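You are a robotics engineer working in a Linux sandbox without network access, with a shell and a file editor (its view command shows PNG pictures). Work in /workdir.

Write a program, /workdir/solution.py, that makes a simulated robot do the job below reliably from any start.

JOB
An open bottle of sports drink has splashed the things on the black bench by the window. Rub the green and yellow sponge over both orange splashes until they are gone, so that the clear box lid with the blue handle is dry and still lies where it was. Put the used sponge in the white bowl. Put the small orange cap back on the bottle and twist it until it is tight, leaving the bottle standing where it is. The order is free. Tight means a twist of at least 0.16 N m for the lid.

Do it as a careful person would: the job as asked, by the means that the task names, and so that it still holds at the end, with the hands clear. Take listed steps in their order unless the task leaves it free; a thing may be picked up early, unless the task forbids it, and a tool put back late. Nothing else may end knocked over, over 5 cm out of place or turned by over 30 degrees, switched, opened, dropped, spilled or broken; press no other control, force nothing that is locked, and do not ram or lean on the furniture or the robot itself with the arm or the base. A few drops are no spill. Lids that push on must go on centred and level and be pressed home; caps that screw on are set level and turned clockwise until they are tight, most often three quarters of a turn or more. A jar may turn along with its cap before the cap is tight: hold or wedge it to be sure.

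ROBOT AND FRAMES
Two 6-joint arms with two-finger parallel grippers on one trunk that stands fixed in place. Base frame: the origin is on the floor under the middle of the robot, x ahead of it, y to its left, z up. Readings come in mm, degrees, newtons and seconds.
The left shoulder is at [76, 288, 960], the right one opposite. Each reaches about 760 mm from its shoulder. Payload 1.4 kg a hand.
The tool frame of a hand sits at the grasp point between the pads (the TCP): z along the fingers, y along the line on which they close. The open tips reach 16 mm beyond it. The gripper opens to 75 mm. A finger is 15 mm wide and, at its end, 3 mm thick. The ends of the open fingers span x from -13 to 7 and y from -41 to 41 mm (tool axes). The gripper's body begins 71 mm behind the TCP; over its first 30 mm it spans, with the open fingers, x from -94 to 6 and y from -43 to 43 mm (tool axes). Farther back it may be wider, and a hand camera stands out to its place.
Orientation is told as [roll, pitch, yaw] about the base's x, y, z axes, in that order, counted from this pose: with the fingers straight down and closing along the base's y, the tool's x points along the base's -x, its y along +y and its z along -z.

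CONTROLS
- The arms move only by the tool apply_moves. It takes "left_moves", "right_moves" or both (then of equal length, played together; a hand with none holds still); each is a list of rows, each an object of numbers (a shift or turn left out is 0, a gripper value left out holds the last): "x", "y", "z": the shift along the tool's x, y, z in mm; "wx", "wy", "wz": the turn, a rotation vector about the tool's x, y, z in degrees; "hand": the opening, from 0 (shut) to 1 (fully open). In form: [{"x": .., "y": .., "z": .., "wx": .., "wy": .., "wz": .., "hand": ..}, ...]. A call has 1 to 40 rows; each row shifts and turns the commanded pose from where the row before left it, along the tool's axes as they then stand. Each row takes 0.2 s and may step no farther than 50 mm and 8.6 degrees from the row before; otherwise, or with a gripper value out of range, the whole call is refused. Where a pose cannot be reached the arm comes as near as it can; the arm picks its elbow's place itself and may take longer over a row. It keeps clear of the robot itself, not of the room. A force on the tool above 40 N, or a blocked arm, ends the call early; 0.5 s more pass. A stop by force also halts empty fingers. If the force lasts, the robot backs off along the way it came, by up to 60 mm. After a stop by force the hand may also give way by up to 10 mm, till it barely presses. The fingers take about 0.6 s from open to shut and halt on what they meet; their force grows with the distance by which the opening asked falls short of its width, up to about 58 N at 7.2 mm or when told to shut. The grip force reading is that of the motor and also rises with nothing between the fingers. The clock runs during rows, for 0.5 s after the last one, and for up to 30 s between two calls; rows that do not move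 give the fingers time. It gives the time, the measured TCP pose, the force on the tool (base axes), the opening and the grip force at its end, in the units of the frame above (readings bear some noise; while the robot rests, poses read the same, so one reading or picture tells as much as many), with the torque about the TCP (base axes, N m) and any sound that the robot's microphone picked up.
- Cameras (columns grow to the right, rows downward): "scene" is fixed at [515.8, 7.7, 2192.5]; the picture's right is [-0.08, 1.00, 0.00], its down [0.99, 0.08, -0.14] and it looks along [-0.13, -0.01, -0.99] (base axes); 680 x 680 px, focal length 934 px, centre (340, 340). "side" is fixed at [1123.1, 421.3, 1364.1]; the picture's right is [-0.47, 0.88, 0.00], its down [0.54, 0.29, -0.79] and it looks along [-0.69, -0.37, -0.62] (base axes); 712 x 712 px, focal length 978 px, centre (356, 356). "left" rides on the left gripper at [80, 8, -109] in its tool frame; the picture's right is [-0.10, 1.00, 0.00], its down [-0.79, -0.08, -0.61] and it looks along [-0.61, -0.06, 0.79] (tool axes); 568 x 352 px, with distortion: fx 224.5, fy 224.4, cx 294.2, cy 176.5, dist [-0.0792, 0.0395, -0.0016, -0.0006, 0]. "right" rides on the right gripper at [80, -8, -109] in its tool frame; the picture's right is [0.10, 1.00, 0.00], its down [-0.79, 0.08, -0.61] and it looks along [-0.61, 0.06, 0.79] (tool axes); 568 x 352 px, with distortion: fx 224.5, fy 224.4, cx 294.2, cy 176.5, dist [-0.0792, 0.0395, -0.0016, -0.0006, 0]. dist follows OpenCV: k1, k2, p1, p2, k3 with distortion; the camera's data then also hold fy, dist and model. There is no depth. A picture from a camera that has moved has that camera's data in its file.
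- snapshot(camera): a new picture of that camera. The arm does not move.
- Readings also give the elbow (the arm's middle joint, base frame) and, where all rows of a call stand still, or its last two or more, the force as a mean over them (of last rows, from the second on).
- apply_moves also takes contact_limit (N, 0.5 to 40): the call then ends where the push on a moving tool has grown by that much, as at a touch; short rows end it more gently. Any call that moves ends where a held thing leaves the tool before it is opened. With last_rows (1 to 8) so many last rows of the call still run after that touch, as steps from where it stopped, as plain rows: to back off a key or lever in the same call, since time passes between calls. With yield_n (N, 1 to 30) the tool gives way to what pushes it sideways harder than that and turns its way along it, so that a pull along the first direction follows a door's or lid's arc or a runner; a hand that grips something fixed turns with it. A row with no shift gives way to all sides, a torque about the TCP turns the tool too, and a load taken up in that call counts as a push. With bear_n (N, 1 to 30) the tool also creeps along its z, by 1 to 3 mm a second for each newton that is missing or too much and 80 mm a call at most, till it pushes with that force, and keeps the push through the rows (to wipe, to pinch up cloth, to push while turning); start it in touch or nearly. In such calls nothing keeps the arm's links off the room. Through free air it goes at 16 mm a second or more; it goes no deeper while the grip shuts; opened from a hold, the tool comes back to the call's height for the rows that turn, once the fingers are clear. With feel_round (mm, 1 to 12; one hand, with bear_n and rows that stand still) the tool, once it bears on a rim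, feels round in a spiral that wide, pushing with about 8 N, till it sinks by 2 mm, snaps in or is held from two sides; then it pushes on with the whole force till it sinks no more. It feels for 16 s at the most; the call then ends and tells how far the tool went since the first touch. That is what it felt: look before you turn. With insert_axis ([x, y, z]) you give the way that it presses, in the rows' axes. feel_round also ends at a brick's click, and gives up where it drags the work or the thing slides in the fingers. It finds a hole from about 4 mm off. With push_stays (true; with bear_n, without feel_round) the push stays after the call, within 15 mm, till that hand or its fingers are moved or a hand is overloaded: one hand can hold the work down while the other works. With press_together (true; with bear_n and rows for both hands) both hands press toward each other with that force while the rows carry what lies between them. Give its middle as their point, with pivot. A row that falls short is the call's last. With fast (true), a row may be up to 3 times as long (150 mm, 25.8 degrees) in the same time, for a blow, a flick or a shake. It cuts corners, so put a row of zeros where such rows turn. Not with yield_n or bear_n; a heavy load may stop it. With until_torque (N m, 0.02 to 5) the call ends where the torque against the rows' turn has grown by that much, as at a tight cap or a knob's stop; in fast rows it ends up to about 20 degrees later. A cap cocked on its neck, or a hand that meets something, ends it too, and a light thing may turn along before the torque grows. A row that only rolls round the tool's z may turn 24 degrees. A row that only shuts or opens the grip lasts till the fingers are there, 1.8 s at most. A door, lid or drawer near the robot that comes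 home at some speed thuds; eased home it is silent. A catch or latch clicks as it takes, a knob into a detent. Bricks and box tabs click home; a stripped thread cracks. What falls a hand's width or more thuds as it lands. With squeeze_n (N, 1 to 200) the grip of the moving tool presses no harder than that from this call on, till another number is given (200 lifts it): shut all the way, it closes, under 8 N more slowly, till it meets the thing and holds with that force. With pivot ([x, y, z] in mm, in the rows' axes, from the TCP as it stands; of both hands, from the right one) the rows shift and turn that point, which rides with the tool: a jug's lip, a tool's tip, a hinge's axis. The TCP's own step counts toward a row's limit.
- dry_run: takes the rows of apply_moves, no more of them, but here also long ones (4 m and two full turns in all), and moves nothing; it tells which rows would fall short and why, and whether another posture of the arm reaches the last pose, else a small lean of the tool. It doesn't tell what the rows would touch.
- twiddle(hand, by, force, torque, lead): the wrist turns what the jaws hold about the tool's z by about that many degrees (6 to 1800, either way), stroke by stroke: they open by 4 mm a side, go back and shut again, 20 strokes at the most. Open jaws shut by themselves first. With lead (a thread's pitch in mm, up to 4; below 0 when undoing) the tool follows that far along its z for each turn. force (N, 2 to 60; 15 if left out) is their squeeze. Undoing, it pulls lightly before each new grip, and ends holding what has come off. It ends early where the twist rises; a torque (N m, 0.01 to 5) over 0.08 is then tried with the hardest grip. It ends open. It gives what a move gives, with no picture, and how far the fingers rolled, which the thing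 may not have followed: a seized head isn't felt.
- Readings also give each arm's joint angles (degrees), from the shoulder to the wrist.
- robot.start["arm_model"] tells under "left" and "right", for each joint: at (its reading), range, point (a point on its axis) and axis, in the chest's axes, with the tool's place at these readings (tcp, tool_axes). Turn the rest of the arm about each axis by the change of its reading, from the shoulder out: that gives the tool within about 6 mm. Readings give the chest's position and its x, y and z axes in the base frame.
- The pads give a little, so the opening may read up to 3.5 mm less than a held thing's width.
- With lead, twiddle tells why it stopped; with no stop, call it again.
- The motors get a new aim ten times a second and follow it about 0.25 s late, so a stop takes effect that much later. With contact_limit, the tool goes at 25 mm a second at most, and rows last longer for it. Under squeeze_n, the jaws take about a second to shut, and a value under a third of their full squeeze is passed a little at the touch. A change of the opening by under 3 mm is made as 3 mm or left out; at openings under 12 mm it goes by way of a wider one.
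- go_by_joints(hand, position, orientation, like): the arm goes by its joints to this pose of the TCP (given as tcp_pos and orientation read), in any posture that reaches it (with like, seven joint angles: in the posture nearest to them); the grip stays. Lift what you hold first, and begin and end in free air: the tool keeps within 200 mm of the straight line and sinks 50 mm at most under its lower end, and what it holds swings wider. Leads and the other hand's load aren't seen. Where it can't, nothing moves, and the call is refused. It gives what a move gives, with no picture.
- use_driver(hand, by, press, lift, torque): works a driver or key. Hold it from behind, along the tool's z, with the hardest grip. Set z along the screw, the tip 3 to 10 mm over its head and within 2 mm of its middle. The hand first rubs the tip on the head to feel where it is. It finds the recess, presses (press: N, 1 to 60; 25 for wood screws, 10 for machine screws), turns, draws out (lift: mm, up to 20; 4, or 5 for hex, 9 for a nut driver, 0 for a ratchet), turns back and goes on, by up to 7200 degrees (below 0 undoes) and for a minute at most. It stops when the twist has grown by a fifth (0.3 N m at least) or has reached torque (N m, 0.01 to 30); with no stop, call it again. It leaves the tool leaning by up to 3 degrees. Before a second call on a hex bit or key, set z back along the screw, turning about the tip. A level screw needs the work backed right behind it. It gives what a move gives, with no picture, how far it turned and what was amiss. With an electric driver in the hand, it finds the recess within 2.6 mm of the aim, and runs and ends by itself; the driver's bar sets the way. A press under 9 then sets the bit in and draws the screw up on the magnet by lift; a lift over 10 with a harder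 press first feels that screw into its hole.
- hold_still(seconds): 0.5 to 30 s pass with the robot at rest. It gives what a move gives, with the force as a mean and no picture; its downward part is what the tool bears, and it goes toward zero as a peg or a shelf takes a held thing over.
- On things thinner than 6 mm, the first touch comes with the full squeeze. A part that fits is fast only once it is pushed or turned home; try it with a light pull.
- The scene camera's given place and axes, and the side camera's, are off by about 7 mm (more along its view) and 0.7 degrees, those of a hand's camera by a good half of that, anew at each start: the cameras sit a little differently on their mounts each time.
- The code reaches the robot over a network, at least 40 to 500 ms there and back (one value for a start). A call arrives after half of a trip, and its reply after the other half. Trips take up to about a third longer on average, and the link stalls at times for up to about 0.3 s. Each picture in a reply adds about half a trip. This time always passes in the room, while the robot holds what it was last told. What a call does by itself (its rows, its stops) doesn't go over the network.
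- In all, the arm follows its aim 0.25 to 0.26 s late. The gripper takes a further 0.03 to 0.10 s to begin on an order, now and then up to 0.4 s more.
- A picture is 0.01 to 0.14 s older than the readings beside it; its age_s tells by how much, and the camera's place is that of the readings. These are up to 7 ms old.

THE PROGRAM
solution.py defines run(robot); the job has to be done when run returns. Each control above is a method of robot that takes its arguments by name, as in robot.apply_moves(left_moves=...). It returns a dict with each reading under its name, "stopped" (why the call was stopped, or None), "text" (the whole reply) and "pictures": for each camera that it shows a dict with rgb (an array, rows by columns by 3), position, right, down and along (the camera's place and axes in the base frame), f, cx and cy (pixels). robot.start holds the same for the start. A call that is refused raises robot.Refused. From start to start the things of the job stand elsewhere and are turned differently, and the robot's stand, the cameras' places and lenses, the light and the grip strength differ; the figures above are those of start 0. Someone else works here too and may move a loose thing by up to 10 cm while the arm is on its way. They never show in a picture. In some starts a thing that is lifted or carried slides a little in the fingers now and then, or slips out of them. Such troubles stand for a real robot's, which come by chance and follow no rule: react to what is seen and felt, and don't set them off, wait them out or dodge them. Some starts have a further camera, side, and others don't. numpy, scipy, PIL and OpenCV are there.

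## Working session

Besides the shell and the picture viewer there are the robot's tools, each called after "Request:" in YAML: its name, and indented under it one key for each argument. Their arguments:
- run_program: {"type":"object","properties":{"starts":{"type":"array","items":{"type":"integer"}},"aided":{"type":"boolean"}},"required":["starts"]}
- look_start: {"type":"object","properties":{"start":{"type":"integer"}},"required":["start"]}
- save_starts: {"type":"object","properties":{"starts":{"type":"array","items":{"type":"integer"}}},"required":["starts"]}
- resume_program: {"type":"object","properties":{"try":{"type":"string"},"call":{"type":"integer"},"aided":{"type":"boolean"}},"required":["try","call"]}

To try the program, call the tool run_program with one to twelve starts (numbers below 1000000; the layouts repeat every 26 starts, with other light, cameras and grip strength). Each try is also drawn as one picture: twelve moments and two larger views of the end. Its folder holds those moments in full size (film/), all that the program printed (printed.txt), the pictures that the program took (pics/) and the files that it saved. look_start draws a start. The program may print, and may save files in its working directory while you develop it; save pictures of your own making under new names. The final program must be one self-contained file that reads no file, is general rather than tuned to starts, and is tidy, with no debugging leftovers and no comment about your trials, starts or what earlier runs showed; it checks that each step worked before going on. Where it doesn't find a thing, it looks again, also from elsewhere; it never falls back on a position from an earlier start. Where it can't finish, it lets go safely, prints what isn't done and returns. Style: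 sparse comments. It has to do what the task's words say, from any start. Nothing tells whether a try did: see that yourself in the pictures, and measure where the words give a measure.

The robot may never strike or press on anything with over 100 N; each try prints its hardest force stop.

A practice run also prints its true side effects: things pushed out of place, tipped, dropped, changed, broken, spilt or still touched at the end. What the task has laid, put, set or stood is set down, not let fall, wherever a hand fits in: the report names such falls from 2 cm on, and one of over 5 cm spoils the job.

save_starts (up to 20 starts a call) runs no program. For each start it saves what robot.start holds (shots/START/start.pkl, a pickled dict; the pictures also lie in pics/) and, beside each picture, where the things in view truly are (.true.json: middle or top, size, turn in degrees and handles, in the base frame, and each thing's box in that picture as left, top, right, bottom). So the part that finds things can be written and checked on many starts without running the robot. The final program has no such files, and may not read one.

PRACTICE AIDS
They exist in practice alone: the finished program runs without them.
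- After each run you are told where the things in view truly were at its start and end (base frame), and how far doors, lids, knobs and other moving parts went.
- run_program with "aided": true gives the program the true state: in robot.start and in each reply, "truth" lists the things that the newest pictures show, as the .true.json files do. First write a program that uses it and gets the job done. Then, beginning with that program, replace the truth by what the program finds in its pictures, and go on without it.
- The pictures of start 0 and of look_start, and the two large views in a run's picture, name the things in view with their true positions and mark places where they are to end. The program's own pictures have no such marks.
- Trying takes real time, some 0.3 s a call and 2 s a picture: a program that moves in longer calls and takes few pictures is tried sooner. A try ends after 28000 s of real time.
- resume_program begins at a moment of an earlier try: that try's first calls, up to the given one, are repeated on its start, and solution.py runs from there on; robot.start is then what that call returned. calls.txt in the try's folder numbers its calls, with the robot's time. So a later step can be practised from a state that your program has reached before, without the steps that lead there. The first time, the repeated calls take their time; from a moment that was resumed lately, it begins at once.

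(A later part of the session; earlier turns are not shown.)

```bash
cd /workdir; sed -n 1,520p solution.py
```

```text
"""Wipe the splashed box lid, lay the sponge in the bowl and screw the cap onto the bottle."""

from itertools import islice, product

import cv2
import numpy as np
from scipy.ndimage import gaussian_filter1d, map_coordinates
from scipy.spatial.transform import Rotation

# Lengths in mm, angles in degrees, forces in N; a pose is a 4x4 matrix in the base frame.
BENCH = 440.0
UP = np.array([0.0, 0.0, 1.0])
FINGERS_DOWN = np.diag([-1.0, 1.0, -1.0])
ARM_ROOT = {"left": np.array([60.0, 300.0, 960.0]), "right": np.array([60.0, -300.0, 960.0])}
UPPER_ARM, FOREARM, WRIST_LINK, SHOULDER_OFFSET = 264.0, 252.2, 73.9, 20.0
WRIST_IN_TOOL = np.array([-44.0, 0.0, -166.4])
FULL_OPENING = 75.0


def unit(v):
    return v / (np.linalg.norm(v, axis=-1, keepdims=True) + 1e-12)


def wrap(angle, period=360.0):
    return (angle + period / 2) % period - period / 2


def rot(vector):
    return Rotation.from_rotvec(np.asarray(vector, float), degrees=True).as_matrix()


def rotvec(matrix):
    return Rotation.from_matrix(matrix).as_rotvec(degrees=True)


def pose(position=(0, 0, 0), matrix=None):
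    T = np.eye(4)
    T[:3, 3] = position
    if matrix is not None:
        T[:3, :3] = matrix
    return T


def inverse(T):
    return pose(-T[:3, :3].T @ T[:3, 3], T[:3, :3].T)


def apply(T, points):
    return np.asarray(points, float) @ T[:3, :3].T + T[:3, 3]


def shifted(T, shift):
    return pose(T[:3, 3] + shift, T[:3, :3])


def nudged(T, twist):
    """T turned about its own origin by twist[:3] and shifted by twist[3:], in base axes."""
    return pose(T[:3, 3] + twist[3:], rot(twist[:3]) @ T[:3, :3])


def twist_between(A, B):
    return np.r_[rotvec(B[:3, :3] @ A[:3, :3].T), B[:3, 3] - A[:3, 3]]


def heading(T):
    return np.degrees(np.arctan2(T[1, 0], T[0, 0]))


def bearing(side, point):
    x, y = point[:2] - ARM_ROOT[side][:2]
    return np.degrees(np.arctan2(y, x))


def lean(yaw, tilt):
    """Tool axes with the fingers leaning by tilt from straight down toward the bearing yaw."""
    return rot([0, 0, yaw]) @ rot([0, -tilt, 0]) @ FINGERS_DOWN


class Posture:
    """The arm's joints for a tool pose."""

    def __init__(self, side, T):
        x, _, z = T[:3, :3].T
        root, wrist = ARM_ROOT[side], apply(T, WRIST_IN_TOOL)
        out = unit((wrist - root) * [1, 1, 0])
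        across = np.array([-out[1], out[0], 0.0])
        link = unit(z - (z @ across) * across)
        shoulder, knuckle = root + SHOULDER_OFFSET * out, wrist - WRIST_LINK * link
        span = knuckle - shoulder
        self.stretch = np.linalg.norm(span)
        cosine = (self.stretch ** 2 - UPPER_ARM ** 2 - FOREARM ** 2) / (2 * UPPER_ARM * FOREARM)
        bend = np.arccos(np.clip(cosine, -1, 1))
        rise = np.arctan2(span[2], span @ out) + np.arctan2(
            FOREARM * np.sin(bend), UPPER_ARM + FOREARM * np.cos(bend))
        elbow = shoulder + UPPER_ARM * (np.cos(rise) * out + np.sin(rise) * UP)
        swing = np.cross(across, link)
        pitch = np.arctan2(link @ out, link[2]) % (2 * np.pi)
        self.joints = np.degrees([
            np.arctan2(out[1], out[0]), np.pi / 2 - rise, bend, pitch - np.pi / 2 + rise - bend,
            np.arcsin(z @ across), np.arctan2(x @ np.cross(z, swing), x @ swing)]) + [0, 0, 13.7, -13.7, 0, 0]
        self.axes = np.array([UP, across, across, across, -swing, z])
        self.points = np.array([root, shoulder, elbow, knuckle, wrist, wrist])
        self.T, self.tcp = T, T[:3, 3]

    def jacobian(self):
        return np.vstack([self.axes.T, np.radians(np.cross(self.axes, self.tcp - self.points)).T])

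    def bent(self, angles):
        """The tool's pose after the joints have turned by these angles."""
        T = self.T
        for axis, point, angle in list(zip(self.axes, self.points, angles))[::-1]:
            T = pose(point, rot(axis * angle)) @ pose(-point) @ T
        return T

    def torques(self, force, point):
        """What each joint gives, in N m, for the tool to push with this force at this point."""
        return (np.cross(self.axes, point - self.points) @ force) / 1000

    def reachable(self, stretch=508.0, roll=110.0):
        q = np.abs(self.joints)
        return self.stretch < stretch and q[2] < 165 and q[3] < 82 and q[4] < 75 and q[5] < roll


def circle(radius, z, n=48):
    a = (np.arange(n) + 0.5) * 2 * np.pi / n
    return np.c_[radius * np.cos(a), radius * np.sin(a), np.full(n, float(z))]


def turned(*profile):
    return np.vstack([circle(radius, z) for radius, z in profile])


def slab(length, width, corner, *heights):
    c = turned(*[(corner, z) for z in heights])
    return c + np.sign(c) * [length / 2 - corner, width / 2 - corner, 0]


def finger_end(sign, opening):
    corners = np.array([[4.3, 0, 15.8], [4.3, 2.6, 15.8], [-8, 0, 15.8], [-8, 2.6, 15.8],
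                        [4.6, 0, 2], [4.6, 6.0, 2], [-12, 0, 2], [-12, 6.0, 2]])
    return (corners + [0, opening / 2, 0]) * [1, sign, 1]


def finger_hull(sign, opening):
    corners = np.array([[6, 0, -71], [6, 28, -71], [-80, 0, -71], [-80, 28, -71]])
    return np.vstack([finger_end(sign, opening), (corners + [0, opening / 2, 0]) * [1, sign, 1]])


CAP_HEIGHT, CAP_RADIUS = 13.0, 15.7
RING_HEIGHT, BOTTLE_HEIGHT, BOTTLE_RADIUS = 200.0, 213.0, 32.0
SPONGE_SIZE = np.array([90.0, 60.0, 32.0])
BOWL_RADIUS, BOWL_HEIGHT = 84.0, 46.0
LID_HEIGHT = 13.0

# For each thing: the convex parts whose outlines show, as (colour, points, samples).
PARTS = {
    "bowl": [("white", turned((BOWL_RADIUS, BOWL_HEIGHT), (76, 30), (66, 15), (46, 0)), 60)],
    "sponge": [("green", slab(90, 60, 6, 26, 32), 48)],
    "cap": [("orange", turned((CAP_RADIUS, 0.9), (CAP_RADIUS, 10.9), (CAP_RADIUS - 1.2, 12.1)), 40)],
    "bottle": [("orange", turned((16, RING_HEIGHT - 1.5), (16, RING_HEIGHT + 1.5)), 40)],
    "lid": [("blue", slab(55, 110, 1, 15, 21) + [3, 0, 0], 40), ("grey", slab(212, 336, 34, 0, 10), 60)],
}
TURNS = {"sponge": np.arange(0, 180, 10), "lid": np.arange(0, 360, 10)}


def stencil(name, x, y):
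    """How the thing looks from above: (height, colour, picture)."""
    r = np.hypot(x, y)
    if name == "bowl":
        return BOWL_HEIGHT, "white", r < BOWL_RADIUS
    if name == "sponge":
        return SPONGE_SIZE[2], "green", (abs(x) < 45) & (abs(y) < 30)
    if name == "cap":
        return CAP_HEIGHT / 2, "orange", r < CAP_RADIUS
    if name == "bottle":
        return RING_HEIGHT, "orange", np.exp(-((r - 14.8) / 2.2) ** 2)
    return 20.0, "blue", (abs(x - 3) < 27.5) & (abs(y) < 55) & ((x > 16) | (abs(y) > 41))


STENCIL_SIZE = {"bowl": (100, 4.0), "sponge": (66, 3.0), "cap": (27, 1.5), "bottle": (23, 1.0), "lid": (72, 3.0)}


class View:
    """A picture; T is the camera's pose, and for a hand camera `reading` is the tool's as read."""

    def __init__(self, name, picture, reading=None, opening=None):
        self.name, self.reading, self.opening = name, reading, opening
        self.rgb = np.asarray(picture["rgb"], np.float32)
        self.size = np.array(self.rgb.shape[1::-1])
        u, _, vt = np.linalg.svd(np.array([picture["right"], picture["down"], picture["along"]], float).T)
        self.given = self.T = pose(picture["position"], u @ vt)
        self.f = float(picture["f"])
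        self.K = np.array([[self.f, 0, picture["cx"] - 0.5], [0, picture.get("fy", self.f), picture["cy"] - 0.5],
                           [0, 0, 1]])
        self.dist = np.array(picture.get("dist", np.zeros(5)), float)
        self.clear = np.ones(self.rgb.shape[:2], np.uint8)
        r, g, b = cv2.GaussianBlur(self.rgb, (0, 0), 0.6).transpose(2, 0, 1)
        self.colour = {"white": np.minimum(np.minimum(r, g), b), "green": np.minimum(g - r, g - b), "blue": b - r,
                       "orange": r - g, "grey": (r + g + b) / 3, "dark": -r}

    def project(self, points):
        C = apply(inverse(self.T), points)
        depth = np.maximum(C[..., 2], 1e-3)
        x, y = C[..., 0] / depth, C[..., 1] / depth
        r = np.minimum(x * x + y * y, 6.0)
        k1, k2, p1, p2, k3 = self.dist
        gain = 1 + r * (k1 + r * (k2 + r * k3))
        xy = np.stack([x * gain + 2 * p1 * x * y + p2 * (r + 2 * x * x),
                       y * gain + p1 * (r + 2 * y * y) + 2 * p2 * x * y], -1)
        return np.clip(xy * np.diag(self.K)[:2] + self.K[:2, 2], -1e4, 1e4)

    def rays(self, pixels):
        """Directions in the camera's own axes."""
        xy = cv2.undistortPointsIter(np.asarray(pixels, float).reshape(-1, 1, 2), self.K, self.dist, None, None,
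                                     (3, 30, 1e-6)).reshape(-1, 2)
        return unit(np.c_[xy, np.ones(len(xy))])

    def sees(self, points):
        uv = self.project(points)
        return map_coordinates(self.clear, [uv[..., 1], uv[..., 0]], order=0) > 0

    def hide(self, points, margin=3):
        """Mark the pixels behind a convex body as blocked."""
        rim = self.outline(points, 60)[0]
        if len(rim):
            blocked = np.zeros_like(self.clear)
            cv2.fillPoly(blocked, [np.round(self.project(rim)).astype(np.int32)], 1)
            self.clear &= 1 - cv2.dilate(blocked, np.ones((2 * margin + 1,) * 2, np.uint8))

    def sample(self, image, points):
        uv = self.project(points).astype(np.float32)
        return cv2.remap(image, uv[..., 0], uv[..., 1], cv2.INTER_LINEAR)

    def outline(self, points, count):
        """Points spread along the silhouette of a convex body, and its outward normals in the picture."""
        C = apply(inverse(self.T), points)
        points, C = points[C[:, 2] > 10], C[C[:, 2] > 10]
        if len(points) < 4:
            return np.zeros((0, 3)), np.zeros((0, 2))
        xy = (C[:, :2] / C[:, 2:]).astype(np.float32)
        hull = cv2.convexHull(xy, returnPoints=False)[:, 0]
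        hull = np.r_[hull, hull[0]]
        length = np.r_[0, np.cumsum(np.linalg.norm(np.diff(xy[hull], axis=0), axis=1))]
        at = (np.arange(count) + 0.5) / count * length[-1]
        k = np.searchsorted(length, at) - 1
        a, b = points[hull[k]], points[hull[k + 1]]
        rim = a + ((at - length[k]) / (length[k + 1] - length[k]))[:, None] * (b - a)
        along = unit(self.project(rim + 0.01 * (b - a)) - self.project(rim))
        return rim, np.c_[along[:, 1], -along[:, 0]]

    def edges(self, colour, rim, normals, reach):
        """For each rim point the steepest fall of the colour near it, as a plane through the camera."""
        uv, steps = self.project(rim), np.arange(-reach - 2, reach + 2.01, 0.25)
        line = uv[:, None] + steps[None, :, None] * normals[:, None]
        where = [line[..., 1], line[..., 0]]
        visible = map_coordinates(self.clear, where, order=0).all(1)
        profile = map_coordinates(self.colour[colour], where, order=1, mode="nearest")
        fall = -4 * gaussian_filter1d(profile, 3, axis=1, order=1, mode="nearest")
        k, i = np.argmax(fall[:, 8:-8], 1) + 8, np.arange(len(uv))
        a, b, c = fall[i, k - 1], fall[i, k], fall[i, k + 1]
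        typical = np.percentile(b[visible], 75) if visible.any() else 0
        found = visible & (b > max(2.0, 0.3 * typical)) & (b >= a) & (b >= c)
        edge = uv + (steps[k] + 0.125 * (a - c) / np.minimum(a - 2 * b + c, -1e-9))[:, None] * normals
        edge[~found] = self.size / 2
        ray = self.rays(edge)
        plane = unit(np.cross(ray, self.rays(edge + normals[:, ::-1] * [-1, 1]) - ray))
        outward = self.rays(edge + normals) - ray
        return plane / ((plane * outward).sum(1, keepdims=True) + 1e-12), found, visible


class Sight:
    """Edges of one thing in one view: its own points, and the planes in which they were seen."""

    def __init__(self, view, parts, T, reach, keep=None):
        self.view, self.parts, self.keep = view, parts, keep
        points, planes, self.visible, self.total = [np.zeros((0, 3))], [np.zeros((0, 3))], 0, 0
        for colour, body, count in parts:
            rim, normals = view.outline(apply(T, body), count)
            if keep is not None and len(rim):
                wanted = keep(rim)
                rim, normals = rim[wanted], normals[wanted]
            self.total += len(rim)
            if len(rim):
                plane, found, visible = view.edges(colour, rim, normals, reach)
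                points.append(apply(inverse(T), rim[found]))
                planes.append(plane[found])
                self.visible += visible.sum()
        self.points, self.planes = np.vstack(points), np.vstack(planes)

    def misfit(self, T):
        """Pixels by which the outline at T lies outside the edges, and their slope for a twist of T."""
        points = apply(T, self.points)
        ray = points - self.view.T[:3, 3]
        slope = self.planes @ self.view.T[:3, :3].T / np.linalg.norm(ray, axis=1, keepdims=True)
        return (slope * ray).sum(1), np.c_[np.radians(np.cross(points - T[:3, 3], slope)), slope]


NARROW, WIDE = (6, 4, 2.5, 2, 1.5), (12, 8, 4, 2.5, 2, 1.5)


def flat(spread):
    """The spread of a thing that can only slide."""
    return np.array([0, 0, 0, spread, spread, 0.0])


def match(view, parts, T, spread, reaches=NARROW, keep=None):
    """Fit a thing's pose to its edges; spread is how far each part of the twist may be off."""
    twist, prior = np.zeros(6), np.diag(1 / np.maximum(spread, 1e-3) ** 2)
    for reach in reaches:
        sight = Sight(view, parts, nudged(T, twist), reach, keep)
        for _ in range(4):
            error, slope = sight.misfit(nudged(T, twist))
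            weight = 1 / (1 + (error / max(0.5, reach / 3)) ** 2) / 0.7 ** 2
            twist = twist - np.linalg.solve(slope.T * weight @ slope + prior,
                                            slope.T @ (weight * error) + prior @ twist)
    sight.T = nudged(T, twist)
    sight.good = int((abs(sight.misfit(sight.T)[0]) < 0.9).sum())
    sight.quality = sight.good / max(sight.visible, 0.4 * sight.total, 1)
    return sight


def candidates(view, name, zone, count=3):
    """Places where a thing's stencil matches the picture spread out at the thing's height."""
    half, step = STENCIL_SIZE[name]
    height, colour, _ = stencil(name, 0.0, 0.0)
    x0, x1, y0, y1 = zone
    X, Y = np.meshgrid(np.arange(x0 - half, x1 + half, step), np.arange(y0 - half, y1 + half, step), indexing="ij")
    grid = np.stack([X, Y, np.full_like(X, BENCH + height)], -1)
    tone = view.colour[colour] if colour == "white" else view.colour[colour] / (view.colour["grey"] + 30) * 150
    plan = view.sample(np.maximum(tone, 0) * view.clear, grid)
    offsets = np.arange(-int(half / step), int(half / step) + 1) * step
    x, y = np.meshgrid(offsets, offsets, indexing="ij")
    turns = TURNS.get(name, [0])
    scores = []
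    for turn in turns:
        c, s = np.cos(np.radians(turn)), np.sin(np.radians(turn))
        shape = stencil(name, c * x + s * y, c * y - s * x)[2].astype(np.float32)
        shape -= shape.mean()
        contrast = cv2.matchTemplate(plan, shape, cv2.TM_CCORR) / (shape ** 2).sum()
        likeness = np.maximum(cv2.matchTemplate(plan, shape, cv2.TM_CCOEFF_NORMED), 0)
        scores.append(likeness * np.clip(contrast / 25, 0, 1))
    score, best = np.max(scores, 0), np.argmax(scores, 0)
    found = []
    for _ in range(count):
        i, j = np.unravel_index(np.argmax(score), score.shape)
        if score[i, j] > 0.3:
            place = [X[i, j] - offsets[0], Y[i, j] - offsets[0], BENCH]
            found.append((float(score[i, j]), pose(place, rot([0, 0, turns[best[i, j]]]))))
        cv2.circle(score, (int(j), int(i)), int(half / step), 0, -1)
    return found


class Unknown:
    """Some numbers to be estimated, with the spread that they are expected to have about zero."""

    def __init__(self, spread):
        self.spread = np.array(spread, float)
        self.value = np.zeros(len(self.spread))


class Place(Unknown):
    """Where a thing stands for as long as nobody moves it; a perched one lies on another."""

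    def __init__(self, T, perched=False):
        super().__init__([6, 6, 30, 100, 100, 10] if perched else [0.01, 0.01, 30, 100, 100, 0.4])
        self.perched, self.first = perched, pose([T[0, 3], T[1, 3], BENCH + 12 * perched], rot([0, 0, heading(T)]))

    @property
    def T(self):
        return nudged(self.first, self.value)


class Survey:
    """Bundle adjustment of the things' places, one arm's joint errors and the cameras' mounts."""

    def __init__(self, side):
        self.side = side
        self.joints = Unknown([1.0, 1.5, 2.5, 3.5, 2.0, 3.0, 0.7, 0.7, 0.7])
        self.mounts = {side: Unknown([0.3, 0.3, 0.3, 3.5, 3.0, 4.0]), "scene": Unknown([0.5, 0.5, 0.5, 5, 5, 10])}
        self.places, self.sights, self.views = {}, [], []

    def error_slope(self, reading):
        """How the tool's true pose follows the joints' zero errors and their sag under the arm's weight."""
        posture = Posture(self.side, reading)
        J = posture.jacobian()
        out = np.cross(posture.axes[1], UP)
        overhang = (apply(reading, [-44, 0, -110]) - posture.points[1:4]) @ out
        return np.c_[J, J[:, 1:4] * (overhang - [400, 200, 0]) / 200]

    def true_pose(self, reading):
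        return nudged(reading, self.error_slope(reading) @ self.joints.value)

    def add_view(self, view):
        if view.reading is None:
            view.slack = Unknown([0.01] * 6)
        else:
            view.slack = Unknown([0.15, 0.15, 0.15, 0.8, 0.8, 0.8])
            view.slope = self.error_slope(view.reading)
        for old in self.views[:-2]:
            old.rgb = old.colour = old.clear = None
        self.views.append(view)
        self.aim(view)

    def aim(self, view):
        mount = self.mounts[view.name].value
        view.T = view.given @ pose(mount[3:], rot(mount[:3]))
        if view.reading is not None:
            view.tool = nudged(view.reading, view.slope @ self.joints.value + view.slack.value)
            view.T = view.tool @ inverse(view.reading) @ view.T

    def add_sight(self, sight, place):
        """place None stands for the fingers of the view's own hand."""
        sight.place, sight.blur = place, Unknown([0.3])
        self.sights.append(sight)

    def terms(self, sight):
        """A sight's misfit in pixels and its slope for each unknown."""
        view = sight.view
        T = view.tool if sight.place is None else sight.place.T
        error, slope = sight.misfit(T)

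        def about(point):
            return np.c_[slope[:, :3] + np.radians(np.cross(T[:3, 3] - point, slope[:, 3:])), slope[:, 3:]]

        camera_axes = np.kron(np.eye(2), view.T[:3, :3])
        slopes = [(self.mounts[view.name], -about(view.T[:3, 3]) @ camera_axes),
                  (sight.blur, np.ones((len(error), 1)))]
        if sight.place is not None:
            slopes.append((sight.place, slope))
            if view.reading is not None:
                by_tool = -about(view.tool[:3, 3])
                slopes += [(view.slack, by_tool), (self.joints, by_tool @ view.slope)]
        return error + sight.blur.value, slopes

    def solve(self, tolerances=(3, 1.5, 0.7, 0.7)):
        for tolerance in tolerances:
            terms = [self.terms(sight) for sight in self.sights]
            unknowns = list(dict.fromkeys(unknown for _, slopes in terms for unknown, _ in slopes))
            if not unknowns:
                return
            ends = np.cumsum([len(unknown.value) for unknown in unknowns])
            index = {unknown: np.arange(end - len(unknown.value), end) for unknown, end in zip(unknowns, ends)}
            prior = 1 / np.concatenate([unknown.spread for unknown in unknowns]) ** 2
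            normal, pull = np.diag(prior), prior * np.concatenate([unknown.value for unknown in unknowns])
            for error, slopes in terms:
                at = np.concatenate([index[unknown] for unknown, _ in slopes])
                slope = np.hstack([part for _, part in slopes])
                weight = 1 / (1 + (error / tolerance) ** 2) / 0.8 ** 2
                normal[np.ix_(at, at)] += slope.T * weight @ slope
                pull[at] += slope.T @ (weight * error)
            step = np.linalg.solve(normal, pull)
            for unknown in unknowns:
                unknown.value = unknown.value - step[index[unknown]]
            for view in self.views:
                self.aim(view)


CRUISE = 770.0
JOINT_PLAY = np.array([0.13, 0.7, 0.33, 0.22, 0.22, 0.22])
JOINT_STIFFNESS = np.radians([80.0, 80.0, 80.0, 10.0, 10.0, 10.0])
MOST_BEND = np.array([8.6, 8.6, 8.6, 15.0, 15.0, 15.0])  # led much farther, the arm counts as blocked
ROW_KEYS = "x", "y", "z", "wx", "wy", "wz"


class Trouble(Exception):
    """A step did not work out."""


def line(A, B, step=30.0, turn=5.0):
    """Poses from A to B, easing out toward the end."""
    twist = twist_between(A, B)
    count = int(np.ceil(max(np.linalg.norm(twist[3:]) / step, np.linalg.norm(twist[:3]) / turn, 1e-3)))
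    shares = np.cumsum([1.0] * count + ([0.6, 0.3, 0.1] if count > 1 else [0.3]))
    return [nudged(A, twist * share / shares[-1]) for share in shares]


class Arm:
    """Moves one arm in true poses, allowing for its reading errors and for the friction in its joints."""

    def __init__(self, robot, side, survey):
        self.robot, self.side, self.survey = robot, side, survey
        self.note(robot.start)
        self.command = self.reading
        self.mount = inverse(self.reading) @ View(side, robot.start["pictures"][side]).given
        self.last_view, self.bend = None, np.zeros(6)

    def note(self, reply):
        self.reply = reply
        turn = Rotation.from_euler("xyz", reply[self.side + "_orientation"], degrees=True).as_matrix()
        self.reading = pose(reply[self.side + "_tcp_pos"], turn @ FINGERS_DOWN)
        self.opening, self.squeeze = reply[self.side + "_opening"], reply[self.side + "_grasp_force"]
        self.force, self.torque = reply[self.side + "_contact_force"], reply[self.side + "_wrist_torque"]

    def true(self, reading):
        T = self.survey.true_pose(reading)
        if self.last_view is None:
            return T
        away = np.linalg.norm(twist_between(self.last_view.reading, reading) * [3, 3, 3, 1, 1, 1])
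        return nudged(T, self.last_view.slack.value * np.exp(-(away / 120) ** 2))

    @property
    def T(self):
        return self.true(self.reading)

    def as_read(self, T):
        reading = T
        for _ in range(4):
            reading = nudged(reading, twist_between(self.true(reading), T))
        return reading

    def joints(self, reading):
        return Posture(self.side, reading).joints

    def reaches(self, T, stretch=500.0, roll=110.0):
        return Posture(self.side, self.as_read(T)).reachable(stretch, roll)

    def send(self, commands, opening=None, **options):
        rows = []
        for command in commands:
            start, twist = self.command, twist_between(self.command, command)
```

View /workdir/runs/052_start644933/film.png

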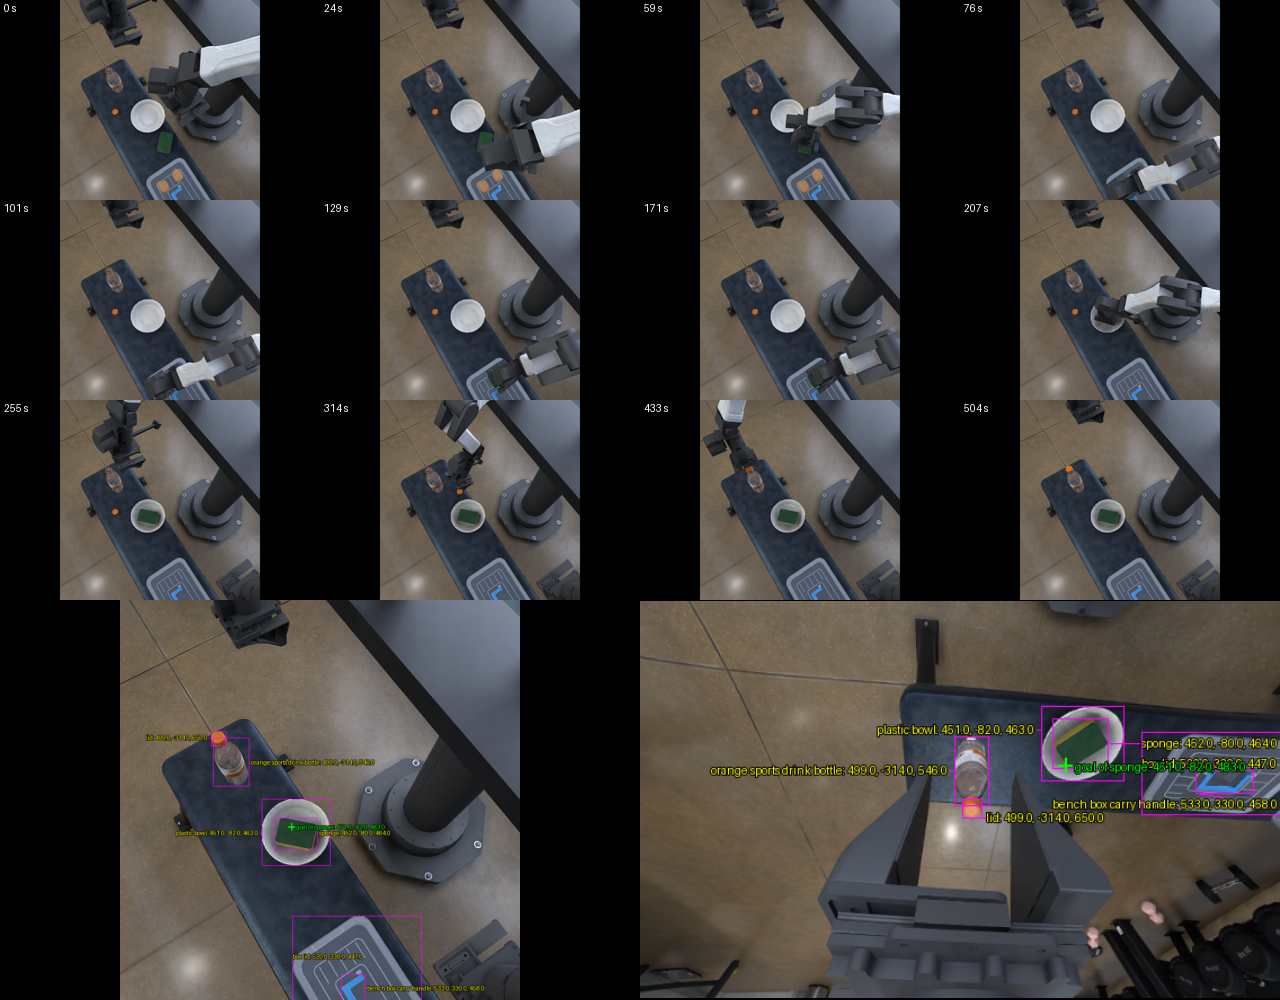

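```bash
cd /workdir; sed -n 520,1050p solution.py
```

```text
            start, twist = self.command, twist_between(self.command, command)
            parts = int(max(np.linalg.norm(twist[:3]) / 8.5, np.linalg.norm(twist[3:]) / 49)) + 1
            for part in range(1, parts + 1):
                before, self.command = self.command, nudged(start, twist * part / parts)
                step = inverse(before) @ self.command
                rows.append(dict(zip(ROW_KEYS, map(float, np.r_[step[:3, 3], rotvec(step[:3, :3])]))))
        if opening is not None:
            rows[0]["hand"] = float(np.clip(opening / FULL_OPENING, 0, 1))
        for k in range(0, len(rows), 40):
            reply = self.robot.apply_moves(**{self.side + "_moves": rows[k:k + 40]}, **options)
            self.note(reply)
            stopped = reply["stopped"] or next((key for key in reply if "out of reach" in key), None)
            if stopped:
                self.relax()
                raise Trouble(stopped)

    def relax(self):
        """Command the pose that the arm is in, so that the command is known again."""
        self.command, self.bend = self.reading, np.zeros(6)
        self.note(self.robot.go_by_joints(
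            hand=self.side, position=self.reply[self.side + "_tcp_pos"],
            orientation=self.reply[self.side + "_orientation"], like=self.reply[self.side + "_joint angles"]))

    def follow(self, readings, play=JOINT_PLAY, force=(0, 0, 0), point=(0, 0, 0), afresh=False, **options):
        """Lead each joint by its play, so that it arrives in spite of its friction, and by its share of a
        force to be exerted at a point of the tool. Joints that stay keep their aim, unless afresh."""
        at = self.joints(self.reading)
        aim = at if afresh else self.joints(self.command) - self.bend
        commands, bend = [], self.bend
        for k, reading in enumerate(readings):
            posture, T = Posture(self.side, reading), self.true(reading)
            moving = abs(posture.joints - at) > 0.04
            aim = np.where(moving, posture.joints + play * np.sign(posture.joints - at), aim)
            at = np.where(moving, posture.joints, at)
            wanted = Posture(self.side, T).torques(force, apply(T, point)) / JOINT_STIFFNESS
            wanted /= max(1, max(abs(wanted) / MOST_BEND))
            self.bend = bend + (wanted - bend) * min(1, (k + 1) / min(4, len(readings)))
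            commands.append(posture.bent(aim + self.bend - posture.joints))
        self.send(commands, **options)
        if np.linalg.norm((self.reading - readings[-1])[:3, 3]) > 25:
            raise Trouble("the hand is not where it was sent")

    def move(self, T, step=30.0, **options):
        self.follow(line(self.reading, self.as_read(T), step), **options)

    def travel(self, T, **options):
        """Straight up, across above everything on the bench, and straight down."""
        if self.T[2, 3] < CRUISE - 15:
            self.move(shifted(self.T, [0, 0, CRUISE - self.T[2, 3]]))
        top = shifted(T, [0, 0, max(0.0, CRUISE - T[2, 3])])
        if abs(self.joints(self.reading)[5] - self.joints(top)[5]) > 130:
            halfway = (self.T[:3, 3] + top[:3, 3]) / 2
            self.move(pose(halfway, lean(bearing(self.side, halfway), 15)))
        self.move(top, **options)
        if T[2, 3] < CRUISE:
            self.move(T)

    def descend(self, poses):
        """Pass through the poses without turning back, aiming off by as much as the one before was missed."""
        lead = np.zeros(3)
        for T in poses:
            self.move(shifted(T, lead), step=5)
            lead += 0.7 * (T - self.T)[:3, 3] * [1, 1, 0]

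    def settle(self, T):
        """Creep to T, pulling a little harder on the joints that stick."""
        goal, play = self.as_read(T), JOINT_PLAY
        for _ in range(3):
            off = twist_between(self.reading, goal)
            if max(np.linalg.norm(off[:3]), np.linalg.norm(off[3:])) < 1.5:
                return
            before = self.joints(self.reading)
            self.follow(line(self.reading, goal, 3.0, 1.0), play)
            wanted, moved = self.joints(goal) - before, self.joints(self.reading) - before
            play = np.where((abs(wanted) > 0.06) & (abs(moved) < 0.4 * abs(wanted)), play + 0.1, JOINT_PLAY)

    def feel_down(self, T, push=2.5, point=(0, 0, 0), steps=6):
        """Sink along the plumb line through T till the tool rests on something."""
        for step in range(steps):
            before = self.T[2, 3]
            self.follow([self.as_read(shifted(T, (before - 1 - T[2, 3]) * UP))] * 3, force=-push * UP, point=point)
            if step and before - self.T[2, 3] < 0.5:
                return
        raise Trouble("the hand met nothing where it should have")

    def lean_down(self):
        """Push down ever harder till the tool sinks no more. It is left to stray, so a stretched arm cannot jam."""
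        self.follow([self.as_read(shifted(self.T, -UP))] * 3, force=-2.5 * UP)
        for _ in range(4):
            before = self.T[2, 3]
            self.send([Posture(self.side, self.command).bent(0.5 * self.bend)] * 3)
            self.bend = 1.5 * self.bend
            if before - self.T[2, 3] < 0.5:
                return
        raise Trouble("the hand met nothing where it should have")

    def grip(self, opening, **options):
        self.send([self.command], opening, **options)

    def look(self):
        picture = self.robot.snapshot(camera=self.side)["pictures"][self.side]
        view = View(self.side, picture, self.reading, self.opening)
        view.given = self.reading @ self.mount
        self.survey.add_view(view)
        self.last_view = view
        return view


def hand_spheres(side, opening):
    """Rows of centre and radius that cover the hand, in the tool frame."""
    spheres = []
    for sign in (-1, 1):
        for share in np.linspace(0, 1, 7):
            z, radius = 13 - 84 * share, 3 + 7 * share
            for x in np.linspace(2 - 6 * share, -6 - 68 * share, 5):
                spheres.append([x, sign * (opening / 2 + radius - 1), z, radius])
    spheres += [[x, y, -88, 18] for x in (-10, -33, -55, -78) for y in (-32, 0, 32)]
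    spheres += [[-44, 0, z, 36] for z in (-115, -140, -166)]
    camera = np.array([88, 8 if side == "left" else -8, -119])
    spheres += [[*camera, 22]] + [[*(camera + ([-20, 0, -100] - camera) * share), 10] for share in (0.25, 0.45, 0.65)]
    return np.array(spheres, float)


def arm_spheres(side, T, opening):
    spheres = hand_spheres(side, opening)
    joints = Posture(side, T).points
    links = np.vstack([np.linspace(joints[2], joints[3], 5), joints[3:5]])
    return np.vstack([apply(T, spheres[:, :3]), links]), np.r_[spheres[:, 3], np.full(len(links), 40.0)]


def box_distance(points, half):
    outside = abs(points) - half
    return np.linalg.norm(np.maximum(outside, 0), axis=1) + np.minimum(outside.max(1), 0)


def distance_to(name, points):
    """Rough distance from points in a thing's frame to the thing."""
    r, z = np.hypot(points[:, 0], points[:, 1]), points[:, 2]
    if name == "bottle":
        width = np.interp(z, [145, 190], [BOTTLE_RADIUS, 17])
        return box_distance(np.c_[r - width + 32, z], [32, BOTTLE_HEIGHT + 3])
    if name == "bowl":
        hollow = np.minimum(z - 3, 0.7 * (z - r + 37))
        return np.maximum(box_distance(np.c_[r, z], [BOWL_RADIUS + 1, BOWL_HEIGHT + 1]), hollow)
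    if name == "sponge":
        return box_distance(points, SPONGE_SIZE * [0.5, 0.5, 1])
    if name == "cap":
        return box_distance(np.c_[r, z], [CAP_RADIUS, CAP_HEIGHT])
    return np.minimum(box_distance(points, [106, 168, LID_HEIGHT]), box_distance(points, [32, 68, 22]))


def gap_between(points, things, radii=0.0):
    """The least gap between spheres and the things, which are given as poses by name."""
    return min([(distance_to(name, apply(inverse(T), points)) - radii).min() for name, T in things.items()] + [1e3])


def hidden(eye, points, things):
    """Which of the points the things hide from the eye."""
    return np.array([gap_between(np.linspace(point, eye, 40), things) < 1 for point in points])


def clearance(side, T, opening, things):
    """The least gap between the arm at T and the things or the bench."""
    centres, radii = arm_spheres(side, T, opening)
    raised = (centres - T[:3, 3]) @ T[:3, 2] < -60
    return min((centres[raised, 2] - radii[raised]).min() - BENCH, gap_between(centres, things, radii))


def straddle(thing, yaw, tilt, clear=2.0):
    """The tool pose that has the pads beside a thing's middle and the fingertips just clear of the bench."""
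    R = lean(yaw, tilt)
    pad = R @ [-2.5, 0, 10.8]
    return pose(thing[:3, 3] + [-pad[0], -pad[1], clear - (finger_end(1, 0) @ R[2]).min()], R)


def room_above(side, T, opening, things):
    """The least gap for the arm on its way down to T."""
    return min(clearance(side, shifted(T, height * UP), opening, things) for height in (0, 30, 60, 100, 150, 200))


BENCH_ZONE = (260, 700, -480, 480)
PERIOD = {"sponge": 180.0, "lid": 360.0}
BODY = {"cap": PARTS["cap"][0][1], "sponge": slab(96, 64, 6, -4, 34)}
OPENING = {"cap": 55.0, "sponge": FULL_OPENING}
TIP_HEIGHT = {"cap": 2.0, "sponge": 10.0}
FOOT = {"cap": 16.0, "sponge": 45.0, "bottle": 32.0, "bowl": 46.0, "lid": 106.0}
CAP_SQUEEZE = 40.0
SPONGE_SQUEEZE, SPONGE_PINCH = 7.0, 32.0  # pinched much thinner, foam squirts out of the fingers

# Place, yaw and tilt for the left hand; the right one's are mirrored.
REST = (330, 330, 850), 0, 0
OUTLOOKS = [((400, 150, 800), 0, -20), ((400, 150, 800), -70, 0), ((400, 150, 800), 50, 0), ((420, 230, 770), 0, 10),
            ((450, 350, 790), 20, -5), ((390, 10, 780), -20, 5), ((490, 170, 780), 0, 5)]
SHOVE = 30.0


class Hand:
    """An arm with its camera and its own survey of the bench: finds, picks and sets down things."""

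    def __init__(self, robot, side):
        self.robot, self.side, self.survey = robot, side, Survey(side)
        self.arm = Arm(robot, side, self.survey)
        self.held = self.grip = None
        self.calibrated = self.shoved = False

    def where(self, name):
        if name not in self.survey.places:
            raise Trouble(f"the {name} is not to be seen")
        return self.survey.places[name].T

    def things(self, *but):
        return {name: place.T for name, place in self.survey.places.items() if name not in but}

    def perched(self, name, T):
        """Whether a thing seen at T lies on the lid or in the bowl."""
        under = {other: place for other, place in self.things().items() if other in ("lid", "bowl")}
        return name in BODY and gap_between(np.array([[T[0, 3], T[1, 3], BENCH]]), under) < FOOT[name] / 2

    def go_to(self, position, yaw, tilt, **options):
        sign = 1 if self.side == "left" else -1
        self.arm.travel(pose(np.multiply(position, [1, sign, 1]), lean(yaw * sign, tilt)), **options)

    def picture(self, margin=3, hide_held=True):
        view = self.arm.look()
        for sign in (-1, 1):
            view.hide(apply(view.tool, finger_hull(sign, view.opening)), margin)
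        if self.held and hide_held:
            view.hide(apply(view.tool @ self.grip, BODY[self.held]), 2)
        return view

    def measure_fingers(self):
        view = self.arm.look()
        parts = [("dark", finger_end(sign, view.opening), 40) for sign in (-1, 1)]

        def tips(rim):
            own = apply(inverse(view.tool), rim)
            return (own[:, 2] > 4) & (own[:, 0] > -6)

        sight = match(view, parts, view.tool, np.array([0, 0, 0, 4, 4, 4]), (8, 6, 4, 2.5, 2, 1.5), tips)
        if sight.quality > 0.6:
            self.survey.add_sight(sight, None)
            self.survey.solve()

    def find(self, view, name, tolerance):
        """The best sight of a thing in the view, and whether it is where it was."""
        place = self.survey.places.get(name)
        if place is not None:
            sight = match(view, PARTS[name], place.T, np.array([1, 1, 3, 3, 3, 3.0]))
            if sight.quality > 0.6 and tolerance < 30:
                return sight, True
        best = None
        for score, guess in candidates(view, name, BENCH_ZONE, 2):
            sight = match(view, PARTS[name], guess, np.array([2, 2, 8, 10, 10, 10.0]))
            stayed = place is not None and np.linalg.norm((guess - place.T)[:2, 3]) < tolerance
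            merit = score * sight.quality + 0.15 * stayed
            if merit > 0.5 and (best is None or merit > best[0]):
                best = merit, sight, stayed
        return best[1:] if best else (None, False)

    def observe(self, view, names=PARTS):
        """Add what the view shows to the survey, and return the names of the things seen."""
        earlier = {sight.view for sight in self.survey.sights if sight.view.name == view.name and sight.place}
        practised = len(earlier) >= (1 if view.name == "scene" else 3)
        seen = set()
        for name in [name for name in names if name != self.held]:
            sight, stayed = self.find(view, name, 15 if practised else 80)
            if sight is None:
                continue
            if not stayed:
                self.survey.places[name] = Place(sight.T, self.perched(name, sight.T))
            turn = heading(sight.T) - heading(self.where(name))
            if name in PERIOD:
                turn -= wrap(turn, PERIOD[name])
            sight.points = sight.points @ rot([0, 0, turn]).T
            self.survey.add_sight(sight, self.survey.places[name])
            seen.add(name)
        self.survey.solve()
        return seen

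    def look(self, *names):
        return self.observe(self.picture(), names or PARTS)

    def picture_from_above(self):
        view = View("scene", self.robot.snapshot(camera="scene")["pictures"]["scene"])
        self.survey.add_view(view)
        centres, radii = arm_spheres(self.side, self.arm.T, self.arm.opening)
        for part in (slice(None, -7), slice(-7, None)):
            view.hide((centres[part, None] + radii[part, None, None] * circle(1, 0, 8)).reshape(-1, 3), 2)
        if self.held:
            view.hide(apply(self.arm.T @ self.grip, BODY[self.held]))
        return view

    def calibrate(self):
        """Pictures of the fingers and of the things from several sides tell the arm's and the camera's errors."""
        self.go_to((430, 250, 830), 0, 25)
        for opening in (FULL_OPENING, 30):
            self.arm.grip(opening)
            self.measure_fingers()
        self.arm.grip(FULL_OPENING)
        for outlook in OUTLOOKS[:4]:
            self.go_to(*outlook)
            self.look()
        self.calibrated = True

    def look_around(self, *needed):
        """Look the bench over, and from one place after another while a needed thing is missing."""
        if not self.calibrated:
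            self.calibrate()
        seen = self.look() | self.observe(self.picture_from_above())
        for outlook in OUTLOOKS:
            if seen.issuperset(needed):
                return
            self.go_to(*outlook)
            seen |= self.look() | self.observe(self.picture_from_above())
        for name in set(needed) - seen:
            self.survey.places.pop(name, None)

    def confirm(self, *needed):
        """Make sure that nothing has been moved, and that the needed things are in sight."""
        before = self.things()
        self.check_hold()
        view = self.picture()
        seen = self.observe(view, before)
        if not seen.issuperset(needed):
            seen |= self.observe(self.picture_from_above(), before)
            seen |= {name for name in needed if match(view, PARTS[name], self.where(name), flat(3)).quality > 0.35}
        moved = any(np.linalg.norm((self.where(name) - T)[:2, 3]) > 20 for name, T in before.items())
        if moved or not seen.issuperset(needed):
            raise Trouble("things are not where they were")

    def pick(self, name, yaw, tilt, along=0.0, higher=0.0):
        """If they can, the fingertips first touch the bench: the camera's height then tells the thing's distance."""
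        def facing(thing):
            turn = yaw + (wrap(heading(thing) - yaw, PERIOD[name]) if name in PERIOD else 0)
            return pose(thing[:3, 3], rot([0, 0, turn]))

        def goal(thing, clear=2.0):
            return straddle(facing(thing) @ pose([along, 0, 0]), heading(facing(thing)), tilt, clear)

        arm, clear = self.arm, TIP_HEIGHT[name] + higher
        arm.travel(goal(self.where(name), clear + 100), opening=OPENING[name])
        self.confirm()
        arm.move(goal(self.where(name), clear + 48))
        self.confirm(name)
        thing, on_bench = self.where(name), not higher and not self.survey.places[name].perched
        arm.descend([goal(thing, clear + 36), goal(thing, clear + 26), goal(thing, 2 if on_bench else clear + 4)])
        if on_bench:
            arm.lean_down()
            view = self.picture()
            arm.move(shifted(arm.T, 3 * UP))
            thing = shifted(thing, (apply(view.tool, finger_end(1, 0))[:, 2].min() - BENCH) * UP)
            sight = match(view, PARTS[name], thing, flat(8) if name == "cap" else np.array([4, 4, 4, 8, 8, 4]), WIDE,
                          lambda rim: ~hidden(view.T[:3, 3], rim, self.things(name, "lid")))
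            seen_edge_on = name == "sponge" and tilt > 30
            if sight.quality < (0.4 if name == "cap" else 0.25) and not seen_edge_on:
                raise Trouble(f"the {name} is not where it was")
            thing = sight.T if name == "cap" else thing
        arm.move(goal(thing, clear + 1), step=3)
        arm.settle(goal(thing, clear))
        if name == "cap":
            arm.grip(0, squeeze_n=CAP_SQUEEZE)
            view = self.picture(1)
            self.grip = inverse(view.tool) @ facing(match(view, PARTS[name], thing, flat(3.2)).T)
        else:
            self.grip = inverse(arm.T) @ facing(thing)
            self.grip[1, 3] = 0
            arm.grip(SPONGE_PINCH, squeeze_n=SPONGE_SQUEEZE)
        self.held = name
        del self.survey.places[name]
        arm.move(shifted(arm.T, 20 * UP), step=8)
        self.check_hold()

    def holds(self, name):
        return 27 < self.arm.opening < 34 if name == "cap" else self.arm.squeeze > 1.5

    def check_hold(self):
        name = self.held
        if name and not self.holds(name):
            self.held = None
            raise Trouble(f"the {name} is not in the fingers")

    def carry(self, spot):
        """Bring the held thing to a pose by the lowest way that is clear."""
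        arm, goal, things = self.arm, spot @ inverse(self.grip), self.things()
        start = arm.T

        def clear(T):
            return (arm.reaches(T, 508, 115) and clearance(self.side, T, arm.opening, things) > 10
                    and gap_between(apply(T @ self.grip, BODY[self.held][::3]), things) > 8)

        for rise in range(0, 150, 15):
            height = max(start[2, 3], goal[2, 3]) + rise
            ends = [shifted(T, (height - T[2, 3]) * UP) for T in (start, goal)]
            if all(clear(T) for T in line(*ends, 25, 10)):
                for T in ends:
                    arm.move(T)
                    self.check_hold()
                return arm.move(goal)
        arm.travel(goal)

    def set_down(self, spot):
        """From above the spot, lower the held thing till it rests, let go and rise."""
        arm, T = self.arm, spot @ inverse(self.grip)
        self.check_hold()
        arm.move(shifted(T, 4 * UP), step=5)
        arm.feel_down(T, point=self.grip[:3, 3], steps=14)
        name, self.held = self.held, None
        arm.follow([arm.reading] * 2, afresh=True)
        arm.grip(OPENING[name])
        arm.move(shifted(arm.T, 55 * UP), step=8)

    def bounds(self, name):
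        """Between these corners a thing stands no nearer the bench's edges than the others do."""
        if not self.things():
            raise Trouble("the bench is not to be seen")
        feet = np.vstack([apply(T, circle(FOOT[other], 0, 12))[:, :2] for other, T in self.things().items()])
        return feet.min(0) + FOOT[name], feet.max(0) - FOOT[name]

    def free_spots(self):
        """Clear places on the bench to set the held thing down."""
        things, body, options = self.things(), BODY[self.held][::3], []
        low, high = self.bounds(self.held)
        for x in np.arange(low[0], high[0], 20):
            for y in np.arange(low[1], high[1], 20):
                for swing in (0, -30, 30, -60, 60):
                    spot = pose([x, y, BENCH], rot([0, 0, bearing(self.side, np.array([x, y])) + swing]))
                    gap = gap_between(apply(spot, body), things)
                    if gap > 15:
                        way = np.linalg.norm((spot - self.arm.T)[:2, 3])
                        options.append((min(gap, 35) - 0.05 * (way + abs(swing)), spot))
        for _, spot in sorted(options, key=lambda option: -option[0]):
            T = spot @ inverse(self.grip)
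            if self.arm.reaches(T) and room_above(self.side, T, OPENING[self.held], things) > 8:
                yield spot

    def put_on_bench(self, spot=None):
        spot = next(self.free_spots(), None) if spot is None else spot
        if spot is None:
            raise Trouble(f"no room to set the {self.held} down")
        self.carry(shifted(spot, 25 * UP))
        self.confirm()
        self.set_down(spot)

    def shove_path(self, way):
        """The tool's poses before and after it has pushed the bowl along by its rim, or None."""
        bowl, others = self.where("bowl"), self.things("bowl")
        rim = bowl[:3, 3] - BOWL_RADIUS * way + (BOWL_HEIGHT - 4) * UP
        for swing, tilt in product((0, -45, 45, -90, 90), range(0, 41, 10)):
            start = pose(rim, lean(bearing(self.side, rim) + swing, tilt))
            while room_above(self.side, start, 0, {"bowl": bowl}) < 8 and np.linalg.norm(start[:3, 3] - rim) < 40:
                start = shifted(start, -2 * way)
            ends = start, shifted(start, (SHOVE + 8) * way)
            if np.linalg.norm(start[:3, 3] - rim) < 40 and all(
                    self.arm.reaches(T) and room_above(self.side, T, 0, others) > 8 for T in ends):
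                return ends

    def make_room(self, name, merit):
        """Nudge the bowl, just once, to where merit(things) rates the grasp at a thing best."""
        bowl, (low, high), options = self.where("bowl"), self.bounds("bowl"), []
        for way in circle(1, 0, 18):
            moved = shifted(bowl, SHOVE * way)
            if (np.all(low - 10 < moved[:2, 3]) and np.all(moved[:2, 3] < high + 10)
                    and gap_between(apply(moved, PARTS["bowl"][0][1]), self.things("bowl")) > 5):
                options.append((merit({**self.things(name), "bowl": moved}), way))
        paths = (self.shove_path(way) for rating, way in sorted(options, key=lambda option: -option[0]) if rating > 0)
        path = None if self.shoved else next(filter(None, paths), None)
        if path is None:
            raise Trouble(f"no room for the hand at the {name}")
        start, end = path
        self.arm.travel(shifted(start, 50 * UP), opening=0)
        self.confirm()
        self.arm.move(start, step=8)
        self.shoved = True
        del self.survey.places["bowl"]
        self.arm.move(end, step=4)
        self.arm.move(start, step=8)
        self.go_to(*OUTLOOKS[0], opening=FULL_OPENING)
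        self.look_around(name, "bowl")

    def recover(self):
        """After trouble: keep what is still held, else open the fingers, and rise clear of the work."""
        arm = self.arm
        arm.note(self.robot.hold_still(seconds=0.5))
        arm.relax()
        self.survey.places = {name: Place(place.T, place.perched) for name, place in self.survey.places.items()}
        if not (self.held and self.holds(self.held)):
            self.held = None
            arm.grip(max(arm.opening, OPENING["cap"]) if arm.opening < 38 else FULL_OPENING)
        if arm.T[2, 3] < CRUISE:
            arm.move(shifted(arm.T, 40 * UP), step=8)


LID_GRID = np.stack(np.meshgrid(np.arange(-86.0, 87, 2), np.arange(-148.0, 149, 2), [LID_HEIGHT]), -1)[:, :, 0]
LID_ENDS = (abs(LID_GRID[..., 1]) > 66) & (abs(LID_GRID[..., :2]).sum(-1) < 220)
STROKE, OVERLAP, LANE_RANGE = 55.0, 6.0, (100.0, 125.0)
RUB = np.array([-1.5, 0.0, -3.0])


def grown(mask, cells):
    return cv2.dilate(mask.astype(np.uint8), np.ones((2 * cells + 1,) * 2, np.uint8)) > 0


def well_inside(view, lid):
    """Which points of the lid's grid lie some pixels short of its far rim, behind which the floor shows."""
    ray = LID_GRID - apply(inverse(lid), view.T[:3, 3])
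    slip = 7 / view.f * (ray ** 2).sum(-1, keepdims=True) / abs(ray[..., 2:])
    return (abs(LID_GRID[..., :2] + slip * unit(ray[..., :2])) < [106, 168]).all(-1)


def splashes(view, lid):
    """How orange the points of the lid's grid are, and which of them are in view and free of glare."""
    points = apply(lid, LID_GRID)
    rgb = cv2.GaussianBlur(view.sample(view.rgb, points), (0, 0), 0.8)
    seen = view.sees(points) & well_inside(view, lid)
    if not (seen & LID_ENDS).any():
        return 0.0, seen & LID_ENDS
    grey, warmth = rgb.mean(-1), -np.diff(rgb)
    usual = np.median(grey[seen & LID_ENDS])
    tone = (warmth - np.percentile(warmth[seen & LID_ENDS], 30, axis=0)).min(-1) / (usual + 30)
    seen = LID_ENDS & ~grown(~seen | (grey > 2 * usual), 2)
    return tone * seen, seen


def lanes_over(wet):
    """Where along the lid the sponge has to cross it to cover the wet points and miss the handle."""
    lanes = []
    for sign in (-1, 1):
        y = sign * LID_GRID[wet][:, 1]
        y, half = y[y > 0], SPONGE_SIZE[1] / 2 - OVERLAP
        if len(y):
            ends = [y.min() + half, y.max() - half] if np.ptp(y) > 2 * half else [(y.min() + y.max()) / 2]
```

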